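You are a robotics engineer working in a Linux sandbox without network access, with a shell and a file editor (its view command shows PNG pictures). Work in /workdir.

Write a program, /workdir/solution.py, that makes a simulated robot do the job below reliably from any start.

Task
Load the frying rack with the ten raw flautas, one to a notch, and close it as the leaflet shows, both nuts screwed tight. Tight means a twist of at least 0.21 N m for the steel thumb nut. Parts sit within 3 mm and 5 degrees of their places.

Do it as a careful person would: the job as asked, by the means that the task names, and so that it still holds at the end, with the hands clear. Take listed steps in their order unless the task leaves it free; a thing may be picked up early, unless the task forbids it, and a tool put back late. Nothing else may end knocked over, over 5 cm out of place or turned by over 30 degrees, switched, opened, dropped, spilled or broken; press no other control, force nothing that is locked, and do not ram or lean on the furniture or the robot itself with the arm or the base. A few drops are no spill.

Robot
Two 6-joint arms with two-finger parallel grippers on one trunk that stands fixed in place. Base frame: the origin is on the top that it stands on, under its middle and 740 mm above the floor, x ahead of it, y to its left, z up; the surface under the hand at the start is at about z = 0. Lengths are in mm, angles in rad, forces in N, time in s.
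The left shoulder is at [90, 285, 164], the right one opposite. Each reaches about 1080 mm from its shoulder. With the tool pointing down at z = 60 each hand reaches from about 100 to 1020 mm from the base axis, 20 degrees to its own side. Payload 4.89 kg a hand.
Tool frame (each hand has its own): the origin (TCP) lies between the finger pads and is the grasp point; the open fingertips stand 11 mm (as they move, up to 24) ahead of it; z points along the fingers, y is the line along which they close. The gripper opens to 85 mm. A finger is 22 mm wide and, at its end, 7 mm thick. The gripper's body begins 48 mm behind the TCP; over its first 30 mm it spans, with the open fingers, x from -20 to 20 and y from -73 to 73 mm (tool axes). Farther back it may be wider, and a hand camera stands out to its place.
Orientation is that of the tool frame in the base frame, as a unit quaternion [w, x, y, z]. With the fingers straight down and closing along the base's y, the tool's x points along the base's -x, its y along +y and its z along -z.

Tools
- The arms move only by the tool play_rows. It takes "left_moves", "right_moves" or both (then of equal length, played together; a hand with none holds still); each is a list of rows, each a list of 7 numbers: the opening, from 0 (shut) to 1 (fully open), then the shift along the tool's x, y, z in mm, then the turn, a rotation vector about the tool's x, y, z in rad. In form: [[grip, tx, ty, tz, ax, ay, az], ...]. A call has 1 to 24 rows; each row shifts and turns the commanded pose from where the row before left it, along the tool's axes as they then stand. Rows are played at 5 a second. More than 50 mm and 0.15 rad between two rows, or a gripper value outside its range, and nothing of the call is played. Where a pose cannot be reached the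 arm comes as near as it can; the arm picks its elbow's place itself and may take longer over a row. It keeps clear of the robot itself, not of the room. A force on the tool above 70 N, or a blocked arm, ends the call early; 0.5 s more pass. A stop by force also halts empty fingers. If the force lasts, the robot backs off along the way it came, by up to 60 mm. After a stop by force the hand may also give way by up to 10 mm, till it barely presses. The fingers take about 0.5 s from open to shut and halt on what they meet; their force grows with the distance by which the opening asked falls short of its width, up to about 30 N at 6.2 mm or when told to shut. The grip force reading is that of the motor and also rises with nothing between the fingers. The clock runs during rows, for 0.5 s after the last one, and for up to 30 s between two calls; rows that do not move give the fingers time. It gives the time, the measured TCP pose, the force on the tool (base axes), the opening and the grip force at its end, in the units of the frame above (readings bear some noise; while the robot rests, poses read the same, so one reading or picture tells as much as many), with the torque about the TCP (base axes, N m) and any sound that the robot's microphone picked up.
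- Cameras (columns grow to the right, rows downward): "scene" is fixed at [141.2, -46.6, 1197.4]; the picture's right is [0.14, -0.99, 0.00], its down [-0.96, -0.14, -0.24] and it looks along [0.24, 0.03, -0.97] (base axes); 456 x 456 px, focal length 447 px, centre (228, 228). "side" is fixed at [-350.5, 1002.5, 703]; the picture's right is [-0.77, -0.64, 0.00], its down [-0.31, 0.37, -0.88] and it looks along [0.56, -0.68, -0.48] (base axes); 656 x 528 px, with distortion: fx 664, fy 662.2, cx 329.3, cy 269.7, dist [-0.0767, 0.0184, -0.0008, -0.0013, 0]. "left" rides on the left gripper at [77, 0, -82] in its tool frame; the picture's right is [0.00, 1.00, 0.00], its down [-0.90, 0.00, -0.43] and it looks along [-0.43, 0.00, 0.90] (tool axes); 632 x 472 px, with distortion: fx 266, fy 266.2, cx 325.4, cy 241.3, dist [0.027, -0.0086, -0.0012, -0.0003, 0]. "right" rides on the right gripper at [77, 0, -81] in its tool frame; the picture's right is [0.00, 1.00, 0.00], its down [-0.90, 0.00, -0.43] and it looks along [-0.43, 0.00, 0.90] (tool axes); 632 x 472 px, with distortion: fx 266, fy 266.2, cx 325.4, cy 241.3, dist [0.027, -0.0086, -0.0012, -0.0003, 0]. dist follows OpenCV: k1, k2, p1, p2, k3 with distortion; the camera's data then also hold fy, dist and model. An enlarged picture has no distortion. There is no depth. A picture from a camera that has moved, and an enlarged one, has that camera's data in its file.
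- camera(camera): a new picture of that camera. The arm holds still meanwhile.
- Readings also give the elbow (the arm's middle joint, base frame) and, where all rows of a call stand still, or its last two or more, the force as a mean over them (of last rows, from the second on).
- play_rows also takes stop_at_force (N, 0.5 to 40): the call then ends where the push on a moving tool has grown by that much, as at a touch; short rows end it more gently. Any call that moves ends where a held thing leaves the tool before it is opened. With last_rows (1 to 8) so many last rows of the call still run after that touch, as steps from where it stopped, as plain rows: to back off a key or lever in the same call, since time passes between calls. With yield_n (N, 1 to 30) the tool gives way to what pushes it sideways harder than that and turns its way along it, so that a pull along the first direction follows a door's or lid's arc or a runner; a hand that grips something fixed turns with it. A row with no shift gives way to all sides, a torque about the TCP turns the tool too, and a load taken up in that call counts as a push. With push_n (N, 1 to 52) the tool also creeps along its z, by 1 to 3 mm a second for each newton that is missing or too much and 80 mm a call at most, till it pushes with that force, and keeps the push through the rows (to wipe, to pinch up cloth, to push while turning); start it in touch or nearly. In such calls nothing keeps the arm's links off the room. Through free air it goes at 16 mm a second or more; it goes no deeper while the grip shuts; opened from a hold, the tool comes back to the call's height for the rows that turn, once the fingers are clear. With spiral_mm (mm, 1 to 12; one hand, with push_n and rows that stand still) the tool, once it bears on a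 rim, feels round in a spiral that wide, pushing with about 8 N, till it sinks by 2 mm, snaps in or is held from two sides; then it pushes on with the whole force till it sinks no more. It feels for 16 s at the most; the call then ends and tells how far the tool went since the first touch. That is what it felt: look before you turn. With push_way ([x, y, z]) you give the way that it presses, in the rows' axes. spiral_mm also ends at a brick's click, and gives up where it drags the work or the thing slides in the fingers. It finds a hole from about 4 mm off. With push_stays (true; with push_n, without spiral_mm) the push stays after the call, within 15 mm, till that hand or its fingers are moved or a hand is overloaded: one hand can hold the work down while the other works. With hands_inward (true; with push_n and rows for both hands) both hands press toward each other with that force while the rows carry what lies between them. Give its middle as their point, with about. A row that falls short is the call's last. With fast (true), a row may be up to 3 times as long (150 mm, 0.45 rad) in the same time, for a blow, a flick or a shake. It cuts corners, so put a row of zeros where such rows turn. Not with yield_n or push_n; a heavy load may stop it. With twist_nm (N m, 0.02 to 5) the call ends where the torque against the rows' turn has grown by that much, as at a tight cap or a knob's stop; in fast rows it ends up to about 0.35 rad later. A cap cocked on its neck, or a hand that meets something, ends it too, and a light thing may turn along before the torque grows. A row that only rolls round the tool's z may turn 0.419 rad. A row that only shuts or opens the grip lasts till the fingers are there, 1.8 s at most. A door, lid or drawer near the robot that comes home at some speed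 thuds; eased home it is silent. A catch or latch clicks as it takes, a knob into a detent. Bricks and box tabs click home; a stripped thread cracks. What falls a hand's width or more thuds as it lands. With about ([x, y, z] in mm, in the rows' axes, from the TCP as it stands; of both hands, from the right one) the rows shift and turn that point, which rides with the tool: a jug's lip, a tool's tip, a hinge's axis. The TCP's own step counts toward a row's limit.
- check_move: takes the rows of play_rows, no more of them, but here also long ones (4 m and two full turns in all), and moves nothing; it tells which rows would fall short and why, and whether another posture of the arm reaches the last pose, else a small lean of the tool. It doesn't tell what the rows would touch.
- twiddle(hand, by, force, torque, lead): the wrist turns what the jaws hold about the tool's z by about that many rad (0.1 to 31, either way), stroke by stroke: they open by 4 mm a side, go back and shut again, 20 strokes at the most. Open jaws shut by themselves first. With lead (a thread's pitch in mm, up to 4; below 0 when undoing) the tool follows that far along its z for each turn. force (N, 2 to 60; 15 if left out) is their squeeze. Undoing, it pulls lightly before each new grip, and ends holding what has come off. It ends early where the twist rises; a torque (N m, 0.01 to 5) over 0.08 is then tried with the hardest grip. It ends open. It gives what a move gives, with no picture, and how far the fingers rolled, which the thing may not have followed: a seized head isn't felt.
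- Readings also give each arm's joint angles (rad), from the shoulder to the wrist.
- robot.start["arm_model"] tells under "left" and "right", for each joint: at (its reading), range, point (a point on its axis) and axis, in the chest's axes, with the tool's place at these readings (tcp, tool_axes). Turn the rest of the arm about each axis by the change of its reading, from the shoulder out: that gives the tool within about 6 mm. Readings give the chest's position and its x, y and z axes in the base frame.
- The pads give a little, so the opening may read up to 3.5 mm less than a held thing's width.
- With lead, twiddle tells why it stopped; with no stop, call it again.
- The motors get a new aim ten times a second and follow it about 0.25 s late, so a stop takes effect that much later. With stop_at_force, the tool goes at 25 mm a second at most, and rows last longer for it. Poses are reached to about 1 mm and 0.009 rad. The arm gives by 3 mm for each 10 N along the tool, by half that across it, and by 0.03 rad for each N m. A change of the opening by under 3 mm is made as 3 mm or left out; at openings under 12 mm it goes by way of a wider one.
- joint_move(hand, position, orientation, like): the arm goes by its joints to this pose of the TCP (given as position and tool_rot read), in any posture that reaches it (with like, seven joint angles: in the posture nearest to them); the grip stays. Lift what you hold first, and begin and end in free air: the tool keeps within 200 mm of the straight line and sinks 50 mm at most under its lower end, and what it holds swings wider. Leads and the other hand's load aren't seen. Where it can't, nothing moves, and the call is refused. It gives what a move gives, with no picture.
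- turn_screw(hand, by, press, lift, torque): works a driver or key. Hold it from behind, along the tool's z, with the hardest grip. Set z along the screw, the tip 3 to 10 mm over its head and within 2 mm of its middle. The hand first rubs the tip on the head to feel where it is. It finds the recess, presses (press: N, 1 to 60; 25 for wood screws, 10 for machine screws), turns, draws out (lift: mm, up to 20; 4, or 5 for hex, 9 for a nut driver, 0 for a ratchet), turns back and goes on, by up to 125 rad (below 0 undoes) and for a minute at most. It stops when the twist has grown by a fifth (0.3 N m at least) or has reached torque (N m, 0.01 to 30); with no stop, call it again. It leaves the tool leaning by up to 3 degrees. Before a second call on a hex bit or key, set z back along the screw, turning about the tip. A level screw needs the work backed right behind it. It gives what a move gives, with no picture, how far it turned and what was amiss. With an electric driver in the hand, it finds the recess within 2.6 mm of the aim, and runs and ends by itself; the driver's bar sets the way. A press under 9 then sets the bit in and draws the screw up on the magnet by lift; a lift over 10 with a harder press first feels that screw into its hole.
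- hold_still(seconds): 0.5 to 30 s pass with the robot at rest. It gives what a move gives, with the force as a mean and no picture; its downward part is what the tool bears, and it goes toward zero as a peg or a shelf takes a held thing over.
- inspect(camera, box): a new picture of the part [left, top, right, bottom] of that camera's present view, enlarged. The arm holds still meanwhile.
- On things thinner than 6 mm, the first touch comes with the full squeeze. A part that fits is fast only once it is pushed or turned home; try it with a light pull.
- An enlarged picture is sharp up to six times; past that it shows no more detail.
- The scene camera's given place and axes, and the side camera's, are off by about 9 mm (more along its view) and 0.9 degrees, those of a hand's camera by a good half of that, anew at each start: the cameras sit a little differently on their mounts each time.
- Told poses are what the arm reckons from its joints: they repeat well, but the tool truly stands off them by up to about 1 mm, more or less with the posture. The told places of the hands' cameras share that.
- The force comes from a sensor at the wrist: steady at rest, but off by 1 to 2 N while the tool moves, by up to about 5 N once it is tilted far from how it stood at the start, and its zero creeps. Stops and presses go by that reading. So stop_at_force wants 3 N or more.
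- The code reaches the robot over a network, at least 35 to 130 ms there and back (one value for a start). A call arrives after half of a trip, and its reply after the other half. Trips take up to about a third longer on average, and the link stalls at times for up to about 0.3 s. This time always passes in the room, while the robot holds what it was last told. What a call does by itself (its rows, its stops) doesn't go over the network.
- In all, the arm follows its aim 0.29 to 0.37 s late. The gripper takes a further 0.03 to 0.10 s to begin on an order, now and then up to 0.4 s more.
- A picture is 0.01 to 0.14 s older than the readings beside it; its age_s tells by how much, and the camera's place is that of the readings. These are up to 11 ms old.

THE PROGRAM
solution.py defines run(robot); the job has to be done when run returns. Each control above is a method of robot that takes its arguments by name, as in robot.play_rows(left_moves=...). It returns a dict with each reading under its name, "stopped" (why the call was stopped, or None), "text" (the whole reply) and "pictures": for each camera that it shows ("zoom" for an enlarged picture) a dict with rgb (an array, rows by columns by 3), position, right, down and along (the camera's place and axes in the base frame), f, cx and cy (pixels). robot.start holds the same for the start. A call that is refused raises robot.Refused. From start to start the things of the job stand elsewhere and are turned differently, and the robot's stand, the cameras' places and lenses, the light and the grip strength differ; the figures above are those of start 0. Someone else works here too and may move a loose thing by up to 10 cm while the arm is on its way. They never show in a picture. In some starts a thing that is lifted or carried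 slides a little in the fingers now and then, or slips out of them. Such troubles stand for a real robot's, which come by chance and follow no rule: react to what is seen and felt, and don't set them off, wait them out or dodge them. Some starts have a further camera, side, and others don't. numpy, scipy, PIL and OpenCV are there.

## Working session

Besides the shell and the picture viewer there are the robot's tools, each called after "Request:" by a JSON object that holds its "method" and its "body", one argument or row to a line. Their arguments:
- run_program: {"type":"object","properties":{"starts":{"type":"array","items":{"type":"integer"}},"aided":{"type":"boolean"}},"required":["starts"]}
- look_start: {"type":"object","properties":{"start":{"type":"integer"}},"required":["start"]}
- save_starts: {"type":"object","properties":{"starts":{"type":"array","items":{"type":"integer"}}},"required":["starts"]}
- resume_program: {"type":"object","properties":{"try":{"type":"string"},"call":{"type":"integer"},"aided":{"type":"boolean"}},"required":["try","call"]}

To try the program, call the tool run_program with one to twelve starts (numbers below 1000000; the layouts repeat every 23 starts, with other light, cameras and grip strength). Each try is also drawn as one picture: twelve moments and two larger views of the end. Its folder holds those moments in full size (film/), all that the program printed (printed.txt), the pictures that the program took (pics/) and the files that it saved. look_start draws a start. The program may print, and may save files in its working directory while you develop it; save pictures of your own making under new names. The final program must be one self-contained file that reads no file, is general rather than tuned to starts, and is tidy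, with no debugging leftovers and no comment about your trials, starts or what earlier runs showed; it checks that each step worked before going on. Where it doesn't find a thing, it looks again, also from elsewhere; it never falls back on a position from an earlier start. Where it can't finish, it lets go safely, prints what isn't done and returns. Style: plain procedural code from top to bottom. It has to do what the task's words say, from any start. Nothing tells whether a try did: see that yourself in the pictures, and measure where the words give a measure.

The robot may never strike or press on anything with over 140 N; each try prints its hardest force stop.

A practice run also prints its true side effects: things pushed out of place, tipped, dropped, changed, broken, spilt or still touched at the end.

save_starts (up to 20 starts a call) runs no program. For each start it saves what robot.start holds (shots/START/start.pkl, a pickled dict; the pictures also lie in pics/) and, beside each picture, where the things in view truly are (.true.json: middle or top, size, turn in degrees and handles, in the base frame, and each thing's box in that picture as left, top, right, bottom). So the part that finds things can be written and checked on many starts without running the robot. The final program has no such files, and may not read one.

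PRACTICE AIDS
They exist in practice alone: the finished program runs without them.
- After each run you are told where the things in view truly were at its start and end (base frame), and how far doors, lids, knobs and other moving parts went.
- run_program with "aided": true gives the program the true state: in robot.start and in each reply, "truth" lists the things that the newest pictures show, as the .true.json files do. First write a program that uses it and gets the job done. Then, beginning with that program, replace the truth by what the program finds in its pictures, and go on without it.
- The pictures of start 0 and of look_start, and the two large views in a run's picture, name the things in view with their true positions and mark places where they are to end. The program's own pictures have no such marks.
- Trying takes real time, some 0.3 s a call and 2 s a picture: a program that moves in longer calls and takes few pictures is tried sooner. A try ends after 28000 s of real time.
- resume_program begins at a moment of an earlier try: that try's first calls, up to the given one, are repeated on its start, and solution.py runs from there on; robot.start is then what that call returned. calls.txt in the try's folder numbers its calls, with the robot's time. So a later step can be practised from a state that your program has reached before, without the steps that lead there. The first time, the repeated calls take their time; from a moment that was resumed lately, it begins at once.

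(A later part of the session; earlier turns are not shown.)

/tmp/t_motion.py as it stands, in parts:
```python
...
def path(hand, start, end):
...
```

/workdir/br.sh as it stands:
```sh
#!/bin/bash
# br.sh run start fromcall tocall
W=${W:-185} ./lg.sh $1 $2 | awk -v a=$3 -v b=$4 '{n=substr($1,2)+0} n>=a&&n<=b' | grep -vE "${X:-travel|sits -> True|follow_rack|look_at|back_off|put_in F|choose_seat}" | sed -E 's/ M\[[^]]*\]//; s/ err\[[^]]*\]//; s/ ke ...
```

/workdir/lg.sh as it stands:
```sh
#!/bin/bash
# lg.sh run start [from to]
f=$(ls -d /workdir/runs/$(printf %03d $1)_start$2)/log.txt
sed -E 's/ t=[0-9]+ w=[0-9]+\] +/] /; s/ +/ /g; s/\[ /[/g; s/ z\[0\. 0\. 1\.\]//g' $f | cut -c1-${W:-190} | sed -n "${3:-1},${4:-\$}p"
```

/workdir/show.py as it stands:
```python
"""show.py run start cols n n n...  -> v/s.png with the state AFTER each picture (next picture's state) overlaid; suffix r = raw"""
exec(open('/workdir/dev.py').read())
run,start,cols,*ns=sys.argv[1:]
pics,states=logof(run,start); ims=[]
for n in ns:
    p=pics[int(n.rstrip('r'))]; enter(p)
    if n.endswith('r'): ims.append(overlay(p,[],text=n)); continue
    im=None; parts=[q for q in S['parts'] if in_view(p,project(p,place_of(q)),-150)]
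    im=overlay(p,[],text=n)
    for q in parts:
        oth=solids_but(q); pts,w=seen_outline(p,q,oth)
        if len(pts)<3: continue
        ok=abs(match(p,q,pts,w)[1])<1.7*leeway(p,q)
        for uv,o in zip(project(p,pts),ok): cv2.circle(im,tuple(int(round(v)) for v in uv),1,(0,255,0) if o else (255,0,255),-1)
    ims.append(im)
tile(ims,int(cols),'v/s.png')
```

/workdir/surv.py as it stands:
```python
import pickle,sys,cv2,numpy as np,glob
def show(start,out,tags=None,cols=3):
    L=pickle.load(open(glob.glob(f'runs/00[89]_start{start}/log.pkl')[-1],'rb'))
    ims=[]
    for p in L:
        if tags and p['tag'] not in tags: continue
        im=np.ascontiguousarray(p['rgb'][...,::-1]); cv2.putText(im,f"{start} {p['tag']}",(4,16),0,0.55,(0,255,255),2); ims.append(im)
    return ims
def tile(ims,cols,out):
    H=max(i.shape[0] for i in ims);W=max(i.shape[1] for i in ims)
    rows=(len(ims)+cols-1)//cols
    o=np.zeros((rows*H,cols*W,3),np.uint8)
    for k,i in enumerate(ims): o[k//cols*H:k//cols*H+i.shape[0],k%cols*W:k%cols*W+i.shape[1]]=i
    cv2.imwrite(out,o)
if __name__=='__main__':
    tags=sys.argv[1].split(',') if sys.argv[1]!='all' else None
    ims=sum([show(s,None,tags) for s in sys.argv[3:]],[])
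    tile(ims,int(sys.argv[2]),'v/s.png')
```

Request:
{"method": "run_program", "body": {
  "starts": [222,226,209,210,212,213,216,217]
}}

```text
start 222: the program ran to its end; ended at 1495 s after 736 calls; force stops 0; side effects: none; picture: runs/041_start222/film.png
truly, at the start (base frame, mm): rack base middle [348.0, 20.0, 59.0], turned 15.0 degrees; raw flauta middle [278.0, 492.0, 20.0], turned -90.0 degrees; raw flauta middle [279.0, 445.0, 20.0], turned -90.0 degrees; raw flauta middle [279.0, 398.0, 20.0], turned -90.0 degrees; raw flauta middle [279.0, 351.0, 20.0], turned -90.0 degrees; raw flauta middle [279.0, 304.0, 20.0], turned -90.0 degrees; dark spacer middle [238.0, -113.0, 23.0], turned -90.0 degrees; dark spacer middle [184.0, -169.0, 10.0], turned 84.0 degrees; raw flauta middle [428.0, 493.0, 20.0], turned -90.0 degrees; raw flauta middle [429.0, 446.0, 20.0], turned -90.0 degrees; raw flauta middle [429.0, 399.0, 20.0], turned -90.0 degrees; raw flauta middle [429.0, 352.0, 20.0], turned -90.0 degrees; raw flauta middle [429.0, 305.0, 20.0], turned -90.0 degrees; dark spacer middle [52.0, -179.0, 15.0], turned -167.0 degrees; dark spacer middle [205.0, -221.0, 15.0], turned -121.0 degrees; notched tier middle [315.0, -245.0, 31.0], turned -90.0 degrees
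truly, at the end (base frame, mm): rack base middle [348.0, 20.0, 59.0], turned 15.0 degrees; raw flauta middle [269.0, -2.0, 26.0], turned -164.0 degrees; raw flauta middle [308.0, 9.0, 26.0], turned -165.0 degrees; raw flauta middle [387.0, 30.0, 26.0], turned -164.0 degrees; raw flauta middle [349.0, 19.0, 26.0], turned -165.0 degrees; raw flauta middle [426.0, 41.0, 26.0], turned -165.0 degrees; dark spacer middle [466.0, 52.0, 29.0], turned -79.0 degrees; dark spacer middle [466.0, 52.0, 67.0], turned 8.0 degrees; raw flauta middle [271.0, -2.0, 64.0], turned -165.0 degrees; raw flauta middle [348.0, 20.0, 64.0], turned -165.0 degrees; raw flauta middle [310.0, 9.0, 64.0], turned -165.0 degrees; raw flauta middle [388.0, 31.0, 64.0], turned -164.0 degrees; raw flauta middle [425.0, 42.0, 64.0], turned -165.0 degrees; dark spacer middle [231.0, -12.0, 67.0], turned 178.0 degrees; dark spacer middle [230.0, -12.0, 29.0], turned -92.0 degrees; notched tier middle [348.0, 19.0, 55.0], turned -165.0 degrees
The rack is loaded and closed, and both nuts are tight.

start 226: the program ran to its end; ended at 1668 s after 905 calls; force stops 0; side effects: none; picture: runs/041_start226/film.png
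truly, at the start (base frame, mm): rack base middle [331.0, 81.0, 59.0], turned -121.0 degrees; raw flauta middle [287.0, 474.0, 20.0], turned -90.0 degrees; raw flauta middle [287.0, 427.0, 20.0], turned -90.0 degrees; raw flauta middle [287.0, 380.0, 20.0], turned -90.0 degrees; raw flauta middle [287.0, 333.0, 20.0], turned -90.0 degrees; raw flauta middle [287.0, 286.0, 20.0], turned -90.0 degrees; dark spacer middle [185.0, -109.0, 10.0], turned -90.0 degrees; dark spacer middle [238.0, -162.0, 23.0], turned -90.0 degrees; raw flauta middle [437.0, 474.0, 20.0], turned -90.0 degrees; raw flauta middle [437.0, 427.0, 20.0], turned -90.0 degrees; raw flauta middle [437.0, 380.0, 20.0], turned -90.0 degrees; raw flauta middle [437.0, 333.0, 20.0], turned -90.0 degrees; raw flauta middle [437.0, 286.0, 20.0], turned -90.0 degrees; dark spacer middle [111.0, -208.0, 15.0], turned 61.0 degrees; dark spacer middle [141.0, -300.0, 15.0], turned 26.0 degrees; notched tier middle [315.0, -245.0, 31.0], turned -90.0 degrees
truly, at the end (base frame, mm): rack base middle [331.0, 81.0, 59.0], turned -121.0 degrees; raw flauta middle [288.0, 11.0, 26.0], turned -121.0 degrees; raw flauta middle [329.0, 81.0, 26.0], turned -120.0 degrees; raw flauta middle [309.0, 46.0, 26.0], turned -121.0 degrees; raw flauta middle [373.0, 151.0, 26.0], turned -121.0 degrees; raw flauta middle [352.0, 116.0, 26.0], turned -121.0 degrees; dark spacer middle [268.0, -23.0, 29.0], turned -74.0 degrees; raw flauta middle [331.0, 80.0, 64.0], turned -121.0 degrees; raw flauta middle [311.0, 46.0, 64.0], turned -121.0 degrees; raw flauta middle [289.0, 11.0, 64.0], turned -121.0 degrees; raw flauta middle [350.0, 116.0, 64.0], turned -121.0 degrees; raw flauta middle [371.0, 150.0, 64.0], turned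 -121.0 degrees; notched tier middle [331.0, 80.0, 54.0], turned -121.0 degrees; cover grid middle [330.0, 81.0, 86.0], turned -121.0 degrees; rack handle middle [330.0, 81.0, 132.0], turned -121.0 degrees; steel thumb nut middle [393.0, 186.0, 105.0], turned -50.0 degrees
Trying again: the flauta isn't where it was
Trying again: the flauta left the fingers
Trying again: the flauta left the fingers
Trying again: the grid isn't where it was
Trying again: the grid isn't where it was
The rack is loaded and closed, and both nuts are tight.

start 209: the program ran to its end; ended at 1432 s after 793 calls; force stops 0; side effects: none; picture: runs/041_start209/film.png
truly, at the start (base frame, mm): rack base middle [383.0, 93.0, 59.0], turned -85.0 degrees; raw flauta middle [284.0, 482.0, 20.0], turned -91.0 degrees; raw flauta middle [283.0, 435.0, 20.0], turned -91.0 degrees; raw flauta middle [282.0, 388.0, 20.0], turned -91.0 degrees; raw flauta middle [281.0, 341.0, 20.0], turned -91.0 degrees; raw flauta middle [281.0, 294.0, 20.0], turned -91.0 degrees; dark spacer middle [275.0, -16.0, 15.0], turned 134.0 degrees; dark spacer middle [252.0, 32.0, 15.0], turned -171.0 degrees; raw flauta middle [434.0, 480.0, 20.0], turned -91.0 degrees; raw flauta middle [433.0, 433.0, 20.0], turned -91.0 degrees; raw flauta middle [432.0, 386.0, 20.0], turned -91.0 degrees; raw flauta middle [431.0, 339.0, 20.0], turned -91.0 degrees; raw flauta middle [431.0, 292.0, 20.0], turned -91.0 degrees; dark spacer middle [155.0, -278.0, 15.0], turned -51.0 degrees; dark spacer middle [124.0, -222.0, 15.0], turned -160.0 degrees; notched tier middle [308.0, -235.0, 31.0], turned -90.0 degrees
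truly, at the end (base frame, mm): rack base middle [383.0, 93.0, 59.0], turned -85.0 degrees; raw flauta middle [390.0, 13.0, 26.0], turned -85.0 degrees; raw flauta middle [387.0, 53.0, 26.0], turned -86.0 degrees; raw flauta middle [379.0, 134.0, 26.0], turned -85.0 degrees; raw flauta middle [377.0, 174.0, 26.0], turned -85.0 degrees; raw flauta middle [383.0, 94.0, 26.0], turned -85.0 degrees; dark spacer middle [374.0, 215.0, 29.0], turned 113.0 degrees; dark spacer middle [392.0, -28.0, 29.0], turned -175.0 degrees; raw flauta middle [382.0, 94.0, 64.0], turned -86.0 degrees; raw flauta middle [385.0, 53.0, 64.0], turned -85.0 degrees; raw flauta middle [389.0, 13.0, 64.0], turned -85.0 degrees; raw flauta middle [379.0, 134.0, 64.0], turned -85.0 degrees; raw flauta middle [376.0, 175.0, 64.0], turned -85.0 degrees; dark spacer middle [373.0, 216.0, 67.0], turned -47.0 degrees; dark spacer middle [392.0, -28.0, 67.0], turned 172.0 degrees; notched tier middle [383.0, 94.0, 54.0], turned -86.0 degrees
Trying again: the flauta isn't where it was
The rack is loaded and closed, and both nuts are tight.

start 210: the program ran to its end; ended at 1501 s after 781 calls; force stops 0; side effects: none; picture: runs/041_start210/film.png
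truly, at the start (base frame, mm): rack base middle [367.0, 80.0, 59.0], turned -96.0 degrees; raw flauta middle [284.0, 464.0, 20.0], turned -90.0 degrees; raw flauta middle [284.0, 417.0, 20.0], turned -90.0 degrees; raw flauta middle [284.0, 370.0, 20.0], turned -90.0 degrees; raw flauta middle [285.0, 323.0, 20.0], turned -90.0 degrees; raw flauta middle [285.0, 276.0, 20.0], turned -90.0 degrees; dark spacer middle [261.0, 20.0, 15.0], turned -60.0 degrees; dark spacer middle [211.0, -34.0, 15.0], turned -60.0 degrees; raw flauta middle [434.0, 464.0, 20.0], turned -90.0 degrees; raw flauta middle [434.0, 417.0, 20.0], turned -90.0 degrees; raw flauta middle [434.0, 370.0, 20.0], turned -90.0 degrees; raw flauta middle [435.0, 323.0, 20.0], turned -90.0 degrees; raw flauta middle [435.0, 276.0, 20.0], turned -90.0 degrees; dark spacer middle [184.0, -321.0, 15.0], turned -5.0 degrees; dark spacer middle [189.0, -246.0, 15.0], turned 132.0 degrees; notched tier middle [319.0, -244.0, 31.0], turned -89.0 degrees
truly, at the end (base frame, mm): rack base middle [367.0, 80.0, 59.0], turned -96.0 degrees; raw flauta middle [358.0, -1.0, 26.0], turned -95.0 degrees; raw flauta middle [375.0, 161.0, 26.0], turned -96.0 degrees; raw flauta middle [358.0, -1.0, 64.0], turned -95.0 degrees; raw flauta middle [363.0, 40.0, 26.0], turned -95.0 degrees; raw flauta middle [367.0, 80.0, 26.0], turned -95.0 degrees; dark spacer middle [379.0, 202.0, 29.0], turned -16.0 degrees; dark spacer middle [354.0, -41.0, 29.0], turned -69.0 degrees; raw flauta middle [375.0, 161.0, 64.0], turned -95.0 degrees; raw flauta middle [372.0, 120.0, 64.0], turned -95.0 degrees; raw flauta middle [371.0, 121.0, 26.0], turned -96.0 degrees; raw flauta middle [367.0, 80.0, 64.0], turned -96.0 degrees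; raw flauta middle [362.0, 40.0, 64.0], turned -96.0 degrees; dark spacer middle [354.0, -42.0, 67.0], turned 6.0 degrees; dark spacer middle [379.0, 202.0, 67.0], turned 104.0 degrees; notched tier middle [367.0, 80.0, 54.0], turned -96.0 degrees
Trying again: the fingers missed the spacer
Trying again: the spacer isn't where it was
Trying again: the grid isn't where it was
Trying again: the grid isn't where it was
The rack is loaded and closed, and both nuts are tight.

start 212: the program ran to its end; ended at 1543 s after 779 calls; force stops 0; side effects: none; picture: runs/041_start212/film.png
truly, at the start (base frame, mm): rack base middle [383.0, 65.0, 59.0], turned -87.0 degrees; raw flauta middle [285.0, 482.0, 20.0], turned -89.0 degrees; raw flauta middle [286.0, 435.0, 20.0], turned -89.0 degrees; raw flauta middle [287.0, 388.0, 20.0], turned -89.0 degrees; raw flauta middle [288.0, 341.0, 20.0], turned -89.0 degrees; raw flauta middle [289.0, 294.0, 20.0], turned -89.0 degrees; dark spacer middle [197.0, 20.0, 15.0], turned -170.0 degrees; dark spacer middle [224.0, -38.0, 15.0], turned 131.0 degrees; raw flauta middle [435.0, 485.0, 20.0], turned -89.0 degrees; raw flauta middle [436.0, 438.0, 20.0], turned -89.0 degrees; raw flauta middle [437.0, 391.0, 20.0], turned -89.0 degrees; raw flauta middle [438.0, 344.0, 20.0], turned -89.0 degrees; raw flauta middle [439.0, 297.0, 20.0], turned -89.0 degrees; dark spacer middle [180.0, -209.0, 15.0], turned -46.0 degrees; dark spacer middle [239.0, -223.0, 23.0], turned -55.0 degrees; notched tier middle [315.0, -245.0, 31.0], turned -90.0 degrees
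truly, at the end (base frame, mm): rack base middle [382.0, 65.0, 59.0], turned -87.0 degrees; raw flauta middle [383.0, 24.0, 26.0], turned -87.0 degrees; raw flauta middle [387.0, -16.0, 26.0], turned -87.0 degrees; raw flauta middle [381.0, 105.0, 26.0], turned -87.0 degrees; raw flauta middle [382.0, 65.0, 26.0], turned -87.0 degrees; raw flauta middle [379.0, 145.0, 26.0], turned -87.0 degrees; dark spacer middle [376.0, 186.0, 67.0], turned 176.0 degrees; dark spacer middle [389.0, -57.0, 29.0], turned 116.0 degrees; raw flauta middle [383.0, 24.0, 64.0], turned -87.0 degrees; raw flauta middle [381.0, 64.0, 64.0], turned -87.0 degrees; raw flauta middle [385.0, -16.0, 64.0], turned -87.0 degrees; raw flauta middle [379.0, 146.0, 64.0], turned -87.0 degrees; raw flauta middle [380.0, 107.0, 64.0], turned -87.0 degrees; dark spacer middle [376.0, 187.0, 29.0], turned -20.0 degrees; dark spacer middle [389.0, -58.0, 67.0], turned -155.0 degrees; notched tier middle [382.0, 65.0, 54.0], turned -87.0 degrees
Trying again: the spacer left the fingers
Trying again: the flauta left the fingers
Trying again: the spacer left the fingers
Trying again: the nut left the fingers
Trying again: the arm can't get where it was sent
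The rack is loaded and closed, and both nuts are tight.

start 213: the program ran to its end; ended at 1711 s after 939 calls; force stops 0; side effects: none; picture: runs/041_start213/film.png
truly, at the start (base frame, mm): rack base middle [314.0, 107.0, 59.0], turned -29.0 degrees; raw flauta middle [288.0, 473.0, 20.0], turned -91.0 degrees; raw flauta middle [287.0, 426.0, 20.0], turned -91.0 degrees; raw flauta middle [286.0, 379.0, 20.0], turned -91.0 degrees; raw flauta middle [285.0, 332.0, 20.0], turned -91.0 degrees; raw flauta middle [285.0, 285.0, 20.0], turned -91.0 degrees; dark spacer middle [386.0, -77.0, 15.0], turned -60.0 degrees; dark spacer middle [190.0, -61.0, 15.0], turned -69.0 degrees; raw flauta middle [438.0, 470.0, 20.0], turned -91.0 degrees; raw flauta middle [437.0, 423.0, 20.0], turned -91.0 degrees; raw flauta middle [436.0, 376.0, 20.0], turned -91.0 degrees; raw flauta middle [435.0, 329.0, 20.0], turned -91.0 degrees; raw flauta middle [435.0, 282.0, 20.0], turned -91.0 degrees; dark spacer middle [190.0, -219.0, 15.0], turned -61.0 degrees; dark spacer middle [94.0, -311.0, 15.0], turned -136.0 degrees; notched tier middle [315.0, -245.0, 31.0], turned -90.0 degrees
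truly, at the end (base frame, mm): rack base middle [314.0, 107.0, 59.0], turned -29.0 degrees; raw flauta middle [385.0, 67.0, 26.0], turned -29.0 degrees; raw flauta middle [278.0, 126.0, 26.0], turned -29.0 degrees; raw flauta middle [314.0, 105.0, 26.0], turned -29.0 degrees; raw flauta middle [244.0, 146.0, 26.0], turned -29.0 degrees; raw flauta middle [384.0, 68.0, 64.0], turned -29.0 degrees; dark spacer middle [421.0, 48.0, 67.0], turned -62.0 degrees; dark spacer middle [207.0, 167.0, 29.0], turned -50.0 degrees; raw flauta middle [349.0, 87.0, 26.0], turned -29.0 degrees; raw flauta middle [279.0, 126.0, 64.0], turned -29.0 degrees; raw flauta middle [243.0, 146.0, 64.0], turned -29.0 degrees; raw flauta middle [313.0, 107.0, 64.0], turned -29.0 degrees; raw flauta middle [349.0, 87.0, 64.0], turned -29.0 degrees; dark spacer middle [420.0, 47.0, 29.0], turned -24.0 degrees; dark spacer middle [207.0, 166.0, 67.0], turned 145.0 degrees; notched tier middle [313.0, 107.0, 54.0], turned 151.0 degrees
Trying again: the fingers missed the spacer
Trying again: the spacer isn't where it was
Trying again: the spacer left the fingers
Trying again: a spacer isn't on its seat
Trying again: the fingers had no room round a spacer
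Trying again: the nut left the fingers
The rack is loaded and closed, and both nuts are tight.

start 216: the program ran to its end; ended at 1355 s after 738 calls; force stops 0; side effects: none; picture: runs/041_start216/film.png
truly, at the start (base frame, mm): rack base middle [405.0, -118.0, 59.0], turned 81.0 degrees; raw flauta middle [287.0, 274.0, 20.0], turned -90.0 degrees; raw flauta middle [287.0, 227.0, 20.0], turned -90.0 degrees; raw flauta middle [287.0, 180.0, 20.0], turned -90.0 degrees; raw flauta middle [287.0, 133.0, 20.0], turned -90.0 degrees; raw flauta middle [287.0, 86.0, 20.0], turned -90.0 degrees; dark spacer middle [231.0, -280.0, 15.0], turned -177.0 degrees; dark spacer middle [187.0, -223.0, 15.0], turned 10.0 degrees; raw flauta middle [437.0, 274.0, 20.0], turned -90.0 degrees; raw flauta middle [437.0, 227.0, 20.0], turned -90.0 degrees; raw flauta middle [437.0, 180.0, 20.0], turned -90.0 degrees; raw flauta middle [437.0, 133.0, 20.0], turned -90.0 degrees; raw flauta middle [437.0, 86.0, 20.0], turned -90.0 degrees; dark spacer middle [227.0, -509.0, 23.0], turned -95.0 degrees; dark spacer middle [142.0, -536.0, 15.0], turned 158.0 degrees; notched tier middle [315.0, -445.0, 31.0], turned -90.0 degrees
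truly, at the end (base frame, mm): rack base middle [404.0, -118.0, 59.0], turned 81.0 degrees; raw flauta middle [391.0, -198.0, 26.0], turned -99.0 degrees; raw flauta middle [411.0, -78.0, 26.0], turned -99.0 degrees; raw flauta middle [391.0, -197.0, 64.0], turned -99.0 degrees; raw flauta middle [397.0, -158.0, 64.0], turned -99.0 degrees; raw flauta middle [418.0, -38.0, 26.0], turned -99.0 degrees; dark spacer middle [385.0, -239.0, 67.0], turned 129.0 degrees; dark spacer middle [424.0, 2.0, 29.0], turned 27.0 degrees; raw flauta middle [404.0, -117.0, 26.0], turned -99.0 degrees; raw flauta middle [399.0, -158.0, 26.0], turned -99.0 degrees; raw flauta middle [417.0, -39.0, 64.0], turned -99.0 degrees; raw flauta middle [409.0, -78.0, 64.0], turned -99.0 degrees; raw flauta middle [403.0, -117.0, 64.0], turned -99.0 degrees; dark spacer middle [384.0, -239.0, 29.0], turned -47.0 degrees; notched tier middle [404.0, -118.0, 55.0], turned 81.0 degrees; cover grid middle [404.0, -119.0, 86.0], turned -99.0 degrees
The rack is loaded and closed, and both nuts are tight.

start 217: the program ran to its end; ended at 1298 s after 648 calls; force stops 0; side effects: none; picture: runs/041_start217/film.png
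truly, at the start (base frame, mm): rack base middle [348.0, 94.0, 59.0], turned -43.0 degrees; raw flauta middle [281.0, 470.0, 20.0], turned -90.0 degrees; raw flauta middle [281.0, 423.0, 20.0], turned -90.0 degrees; raw flauta middle [281.0, 376.0, 20.0], turned -90.0 degrees; raw flauta middle [281.0, 329.0, 20.0], turned -90.0 degrees; raw flauta middle [281.0, 282.0, 20.0], turned -90.0 degrees; dark spacer middle [188.0, -118.0, 15.0], turned 157.0 degrees; dark spacer middle [194.0, -173.0, 15.0], turned -69.0 degrees; raw flauta middle [431.0, 471.0, 20.0], turned -90.0 degrees; raw flauta middle [431.0, 424.0, 20.0], turned -90.0 degrees; raw flauta middle [431.0, 377.0, 20.0], turned -90.0 degrees; raw flauta middle [431.0, 330.0, 20.0], turned -90.0 degrees; raw flauta middle [431.0, 283.0, 20.0], turned -90.0 degrees; dark spacer middle [148.0, -226.0, 15.0], turned 101.0 degrees; dark spacer middle [129.0, -310.0, 15.0], turned -129.0 degrees; notched tier middle [320.0, -239.0, 31.0], turned -91.0 degrees
truly, at the end (base frame, mm): rack base middle [348.0, 94.0, 59.0], turned -44.0 degrees; raw flauta middle [407.0, 37.0, 26.0], turned -43.0 degrees; raw flauta middle [318.0, 121.0, 64.0], turned -43.0 degrees; raw flauta middle [290.0, 149.0, 64.0], turned -44.0 degrees; raw flauta middle [346.0, 93.0, 26.0], turned -43.0 degrees; raw flauta middle [377.0, 66.0, 26.0], turned -43.0 degrees; dark spacer middle [436.0, 10.0, 29.0], turned 145.0 degrees; dark spacer middle [259.0, 178.0, 29.0], turned -44.0 degrees; raw flauta middle [319.0, 121.0, 26.0], turned -43.0 degrees; raw flauta middle [407.0, 38.0, 64.0], turned -43.0 degrees; raw flauta middle [290.0, 149.0, 26.0], turned -43.0 degrees; raw flauta middle [376.0, 66.0, 64.0], turned -43.0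 degrees; raw flauta middle [348.0, 94.0, 64.0], turned -44.0 degrees; dark spacer middle [259.0, 177.0, 67.0], turned 130.0 degrees; dark spacer middle [436.0, 9.0, 67.0], turned -142.0 degrees; notched tier middle [348.0, 93.0, 54.0], turned -44.0 degrees
The rack is loaded and closed, and both nuts are tight.
```

```bash
cd /workdir; ls runs/041_start217 runs/041_start217/film | head -40; cat > /tmp/ends.py <<'EOF'
import sys,glob,cv2,numpy as np
sys.path.insert(0,'/workdir')
from surv import tile
ims=[]
for d in sorted(glob.glob(f'/workdir/runs/{int(sys.argv[1]):03d}_start*')):
    f=cv2.imread(d+'/film.png'); print(d,f.shape)
EOF
python3 /tmp/ends.py 41
```

```text
runs/041_start217:
calls.txt
film
film.png
log.pkl
log.txt
pics
printed.txt
solution.py

runs/041_start217/film:
00_0s.png
01_31s.png
02_73s.png
03_126s.png
04_192s.png
05_269s.png
06_377s.png
07_533s.png
08_694s.png
09_854s.png
10_1098s.png
11_1298s.png
/workdir/runs/041_start209 (1000, 1280, 3)
/workdir/runs/041_start210 (1000, 1280, 3)
/workdir/runs/041_start212 (1000, 1280, 3)
/workdir/runs/041_start213 (1000, 1280, 3)
/workdir/runs/041_start216 (1000, 1280, 3)
/workdir/runs/041_start217 (1000, 1280, 3)
/workdir/runs/041_start222 (1000, 1280, 3)
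/workdir/runs/041_start226 (1000, 1280, 3)
```

View /workdir/runs/041_start213/film.png

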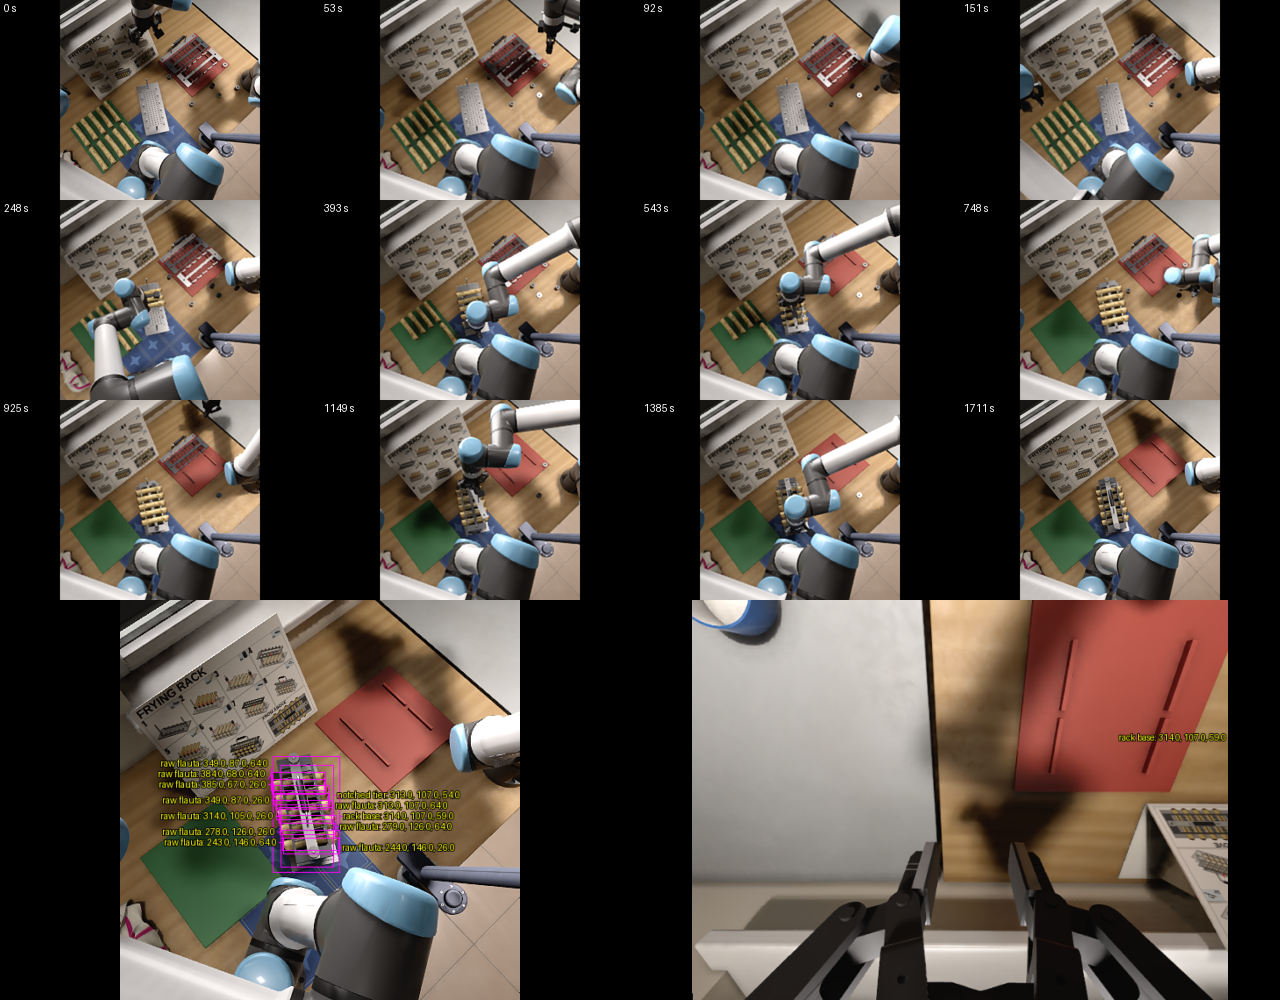

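```bash
cd /workdir && for s in 210 212 213 226; do echo "== $s"; ./lg.sh 41 $s | grep -E "raised|refit -> False|drag|set_down$|STOP" | cut -c1-170 | head -30; done
```

```text
== 210
[483] refit -> False [pic98] spacer[188.8 -245.5 15.6] yaw0.1 L0.87
[531] refit -> False [pic106] grid[423.4 -242.8 19.2] yaw90.6 L0.56
[581] refit -> False [pic118] grid[423.7 -242.8 19.7] yaw90.6 L0.55
[671] set_down
[732] set_down
== 212
[257] STOP stopped in row 5 (right hand): the held thing left the tool; the commanded pose is now the measured one [236.6 -222.9 150.4] [0. -0.1 0. ]
[347] STOP stopped in row 5 (left hand): the held thing left the tool; the commanded pose is now the measured one [468.2 307.3 172.1] [0.8 0.5 0.7]
[347] travel raised Setback the flauta left the fingers
[347] put_in raised Setback the flauta left the fingers
[511] STOP stopped in row 15 (right hand): the held thing left the tool; the commanded pose is now the measured one [323.6 -226.1 175.6] [-1.5 -2.5 1.7]
[511] travel raised Setback the spacer left the fingers
[511] put_in raised Setback the spacer left the fingers
[636] set_down
[699] set_down
[721] STOP stopped in row 8 (right hand): the held thing left the tool; the commanded pose is now the measured one [321. -383.2 174.8] [0.3 -0.6 0.2]
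[721] travel raised Setback the nut left the fingers
[721] put_in raised Setback the nut left the fingers
[740] feel raised Setback the arm can't get where it was sent
== 213
[548] refit -> False [pic98] spacer[386. -77.1 14.9] yaw0.2 L0.91
[571] STOP stopped in row 7 (right hand): the held thing left the tool; the commanded pose is now the measured one [419.3 47.2 199.7] [-0.3 -0.3 -0.6]
[571] travel raised Setback the spacer left the fingers
[571] put_in raised Setback the spacer left the fingers
[659] drag spacer[388.9 32.6 65.6] yaw1.2 z[-0.28 0.15 0.95] L0.83
[784] set_down
[843] set_down
[847] STOP stopped in row 6 (right hand): the held thing left the tool; the commanded pose is now the measured one [215.4 -222.7 170.6] [0.1 0.2 -0.6]
[847] travel raised Setback the nut left the fingers
[847] set_down raised Setback the nut left the fingers
[891] set_down
== 226
[265] refit -> False [pic60, pic61] flauta[286.8 334. 19.8] yaw0.0 z[-0. 0. 1.] L0.88
[285] STOP stopped in row 4 (left hand): the held thing left the tool; the commanded pose is now the measured one [323.1 286.5 88.2] [0.6 0.9 -0.2]
[517] STOP stopped in row 4 (left hand): the held thing left the tool; the commanded pose is now the measured one [471. 283. 170.1] [0.8 1. -0.6]
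[517] travel raised Setback the flauta left the fingers
[517] put_in raised Setback the flauta left the fingers
[649] refit -> False [pic132] grid[419.3 -245. 18.6] yaw90.0 L0.59
[707] refit -> False [pic146] grid[419.4 -245.4 19.1] yaw90.0 L0.59
[800] set_down
[856] set_down
```

```bash
cd /workdir && X="travel|sits -> True|follow_rack|choose_seat" W=170 ./br.sh 41 210 524 640 | head -70; python3 show.py 41 210 3 106r 106 118r 118
```

```text
[524] set_opening -> 30 None at [393. 208.1 88.3] F[-2. -0.1 2.3] w30.8 g0.0
[525] ==== FILL grid [0. 0. 81.5]
[526] ==== FILL grid [0. 0. 81.5]
[527] set_opening -> 54.4 None at [393.1 208.2 189.4] F[-2.1 -0.3 1.7] w54.8 g0.0
[528] choose_grip -> right [grid[423.4 -242.8 19.2] yaw90.6 L0.56, T[400.9 -243. 37.2] yaw0.01 lean[0. -0.], 44.40]
[531] refit -> False [pic106] grid[423.4 -242.8 19.2] yaw90.6 L0.56
[531] forget grid[423.4 -242.8 19.2] yaw90.6 L0.56
[531] back_off
[533] ==== FILL grid [0. 0. 81.5]
[537] look_at -> pic107 [423.44 -242.78 0. ]
[537] forget handle[496.7 -241.8 6.4] yaw90.6 L0.75
[537] candidates -> grid 20: [424. -243. 19.]0.69 [424. -264. 19.]0.54 [424. -222. 19.]0.52 [424. -284. 19.]0.45 [424. -202. 19.]0.45 [425. -305. 19.]0.40 [424. -243. 28.
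[537] candidates -> handle 8: [380. -251. 20.]0.51 [380. -275. 20.]0.49 [415. -97. 22.]0.48 [469. -250. 21.]0.47 [380. -236. 20.]0.44 [418. -385. 17.]0.42 [433. -82. 7.]0
[541] look_at -> pic108 [424.01 -242.95 19.22]
[541] note grid[424. -243. 19.2] yaw90.6 L0.69 -> True ['grid[423.5 -222.2 20.2] yaw90.7 z[-0.01 0.01 1. ] L0.50', 'grid[423.6 -222.2 20.2] yaw90.6 z[-0.01 0.01 1. ] L0.5
[545] look_at -> pic109 [379.71 -250.95 20.47]
[545] note handle[379.7 -250.9 20.5] yaw90.6 z[1. 0.01 -0.05] L0.51 -> False ['handle[386.7 -241.5 79.5] yaw90.9 z[1. 0.02 0.05] L0.14', 'handle[389.5 -246.9 99.4] yaw90.
[549] look_at -> pic110 [414.55 -97.18 22.66]
[549] note handle[414.5 -97.2 22.7] yaw0.6 z[0.01 -1. -0.05] L0.48 -> False ['handle[416.5 -90.6 2.7] yaw-0.5 z[-0.01 -1. -0.04] L0.21', 'handle[417.6 -92.9 -1. ] yaw0.5 
[553] look_at -> pic111 [468.51 -250.05 20.99]
[553] note handle[468.5 -250. 21. ] yaw-89.4 z[-1. -0.01 -0.05] L0.47 -> False ['handle[474.6 -251. -27.6] yaw-89.5 z[-0.99 -0.01 -0.13] L0.19', 'handle[481.1 -250.6 -28.
[553] candidates -> handle 0: [379. -253. 10.]0.56 [379. -231. 11.]0.55 [416. -93. 10.]0.49 [469. -234. 14.]0.47 [419. -386. 14.]0.43 [379. -299. 1.]0.34 [376. -93. 10.]0
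[557] look_at -> pic112 [378.55 -231.33 10.82]
[557] note handle[378.6 -231.3 10.8] yaw90.6 z[1. 0.01 -0.05] L0.55 -> False ['handle[387.1 -233.2 85.7] yaw91.0 z[1. 0.02 0.04] L0.12', 'handle[387.1 -231.4 85.8] yaw90.
[561] look_at -> pic113 [415.99 -92.65 9.35]
[561] note handle[416. -92.6 9.4] yaw0.5 z[0.01 -1. -0.05] L0.49 -> False ['handle[415.1 -95. 12.5] yaw0.6 z[0.01 -1. 0.05] L0.30', 'handle[415.5 -92.2 10.5] yaw0.6 z[0.0
[565] look_at -> pic114 [468.8 -230. 15.55]
[565] note handle[468.8 -230. 15.5] yaw-89.4 z[-1. -0.01 -0.05] L0.49 -> False ['handle[474.9 -227.4 -28.8] yaw-89.7 z[-0.99 -0.01 -0.16] L0.18', 'handle[480.8 -234.5 -28
[565] candidates -> handle 30: [383. -321. 45.]0.52 [383. -321. 45.]0.51 [382. -240. 47.]0.49 [382. -260. 47.]0.49 [466. -259. 47.]0.49 [466. -239. 47.]0.48 [380. -90. 28
[569] look_at -> pic115 [382.96 -321. 45.2 ]
[569] note handle[383. -321. 45.2] yaw90.7 z[1. 0.01 -0.05] L0.52 -> False ['handle[391.2 -291.6 127.9] yaw90.8 z[1. 0.01 0.01] L0.11', 'handle[391.6 -299.9 123.1] yaw90.
[573] look_at -> pic116 [382.43 -259.59 47.59]
[573] note handle[382.4 -259.6 47.6] yaw90.6 z[1. 0.01 -0.05] L0.50 -> False ['handle[388.8 -262.2 89.6] yaw91.3 z[0.99 0.04 0.12] L0.09', 'handle[394.1 -255.7 102.4] yaw
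[577] look_at -> pic117 [465.92 -258.68 47.57]
[577] note handle[465.9 -258.7 47.6] yaw-89.4 z[-1. -0.01 -0.05] L0.49 -> False ['handle[458.4 -250.3 138.2] yaw-89.4 z[-0.98 -0.01 -0.21] L0.12', 'handle[458.5 -250.7 13
[578] choose_grip -> right [grid[423.7 -242.8 19.7] yaw90.6 L0.55, T[401.2 -243.1 37.7] yaw0.01 lean[0. -0.], 44.40]
[581] refit -> False [pic118] grid[423.7 -242.8 19.7] yaw90.6 L0.55
[581] forget grid[423.7 -242.8 19.7] yaw90.6 L0.55
[581] back_off
[583] ==== FILL grid [0. 0. 81.5]
[587] look_at -> pic119 [423.7 -242.81 0. ]
[587] candidates -> grid 20: [424. -243. 19.]0.68 [424. -264. 19.]0.53 [423. -222. 19.]0.51 [424. -284. 18.]0.44 [423. -202. 19.]0.43 [426. -243. 26.]0.42 [423. -181. 18.
[587] candidates -> handle 8: [496. -242. 7.]0.86 [496. -242. 7.]0.86 [379. -254. 20.]0.48 [496. -231. 10.]0.47 [414. -97. 23.]0.47 [379. -235. 16.]0.45 [497. -252. 7.]0.
[591] look_at -> pic120 [496.36 -241.98 7.3 ]
[591] note handle[496.4 -242. 7.3] yaw90.6 L0.86 -> True ['handle[496.9 -241.8 6.7] yaw90.6 z[-0.04 -0. 1. ] L0.71', 'handle[497.4 -242.1 6.6] yaw90.6 z[-0.15 -0.01 0.99]
[595] look_at -> pic121 [423.56 -242.9 19.08]
[595] note grid[423.6 -242.9 19.1] yaw90.6 L0.68 -> True ['grid[423.2 -222.1 19.2] yaw90.7 z[0. 0.01 1. ] L0.51', 'grid[423.2 -222.2 19.1] yaw90.7 z[0. 0.01 1. ] L0.51']
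[596] choose_grip -> right [grid[423.5 -242.8 19.2] yaw90.6 L0.56, T[446. -242.6 37.2] yaw0.01 lean[0. -0.], 44.40]
[599] refit -> True [pic122] grid[423.5 -242.4 19.8] yaw90.6 L0.42
[600] feel -> False at [445.4 -242.4 82.4] F[-1. -0.2 1.4] w54.8 g0.1
[601] refit -> True [pic122, pic123] grid[423.6 -242.4 19.8] yaw90.6 L0.35
[603] feel -> False at [445.6 -242.6 38. ] F[-1.3 1. 2.5] w54.4 g0.0
[604] set_opening -> 0 None at [445.4 -242.7 38. ] F[-1.7 -0.5 1.5] w44.8 g30.7
[606] put_in F[0. 0. 81.5] 0
[609] look_in_hand -> True pic124 [21.4 0.1 18.46] rot[14. -2. -1000.]
[610] feel -> False at [388.6 77.6 145.9] F[-1.6 0.2 -1.9] w44.8 g30.6
[611] look_in_hand -> True pic125 [21.36 0.08 18.49] rot[12. -3. -1000.]
[613] feel -> False at [388.6 77.9 134.1] F[-1.8 -0.5 -2. ] w44.8 g31.1
[614] feel -> False at [388.7 77.8 130.1] F[-1.8 -0.3 -1.8] w44.8 g30.7
[615] feel -> False at [388.7 78.1 127.2] F[-1.4 -0.6 -1.8] w44.8 g30.3
[616] feel -> False at [388.6 77.9 123.3] F[-1.8 -0.5 -2. ] w44.8 g29.8
[617] feel -> False at [388.6 77.9 119.9] F[-2. -0.3 -1.7] w44.8 g30.6
[618] feel -> False at [388.6 78.1 117.2] F[-1.5 -0.3 -2. ] w44.8 g30.3
[619] feel -> False at [388.6 77.9 113.2] F[-1.5 -0.2 -1.6] w44.8 g30.4
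[620] feel -> False at [388.7 78.1 110.4] F[-1.6 -0.1 -1.8] w44.8 g31.0
[621] feel -> False at [388.5 77.9 107.1] F[-2.2 -0.3 -2.1] w44.8 g30.5
[622] feel -> False at [388.8 78.2 103.5] F[-1.5 -0.4 -2. ] w44.8 g30.6
[623] feel -> True at [388.6 77.8 99.6] F[-1.5 0.2 -1.3] w44.8 g30.3
[623] slide_down -> height -0.6
[624] set_opening -> 52.4 None at [388.6 77.9 99.6] F[-1.5 -0.3 1.5] w52.0 g0.0
```

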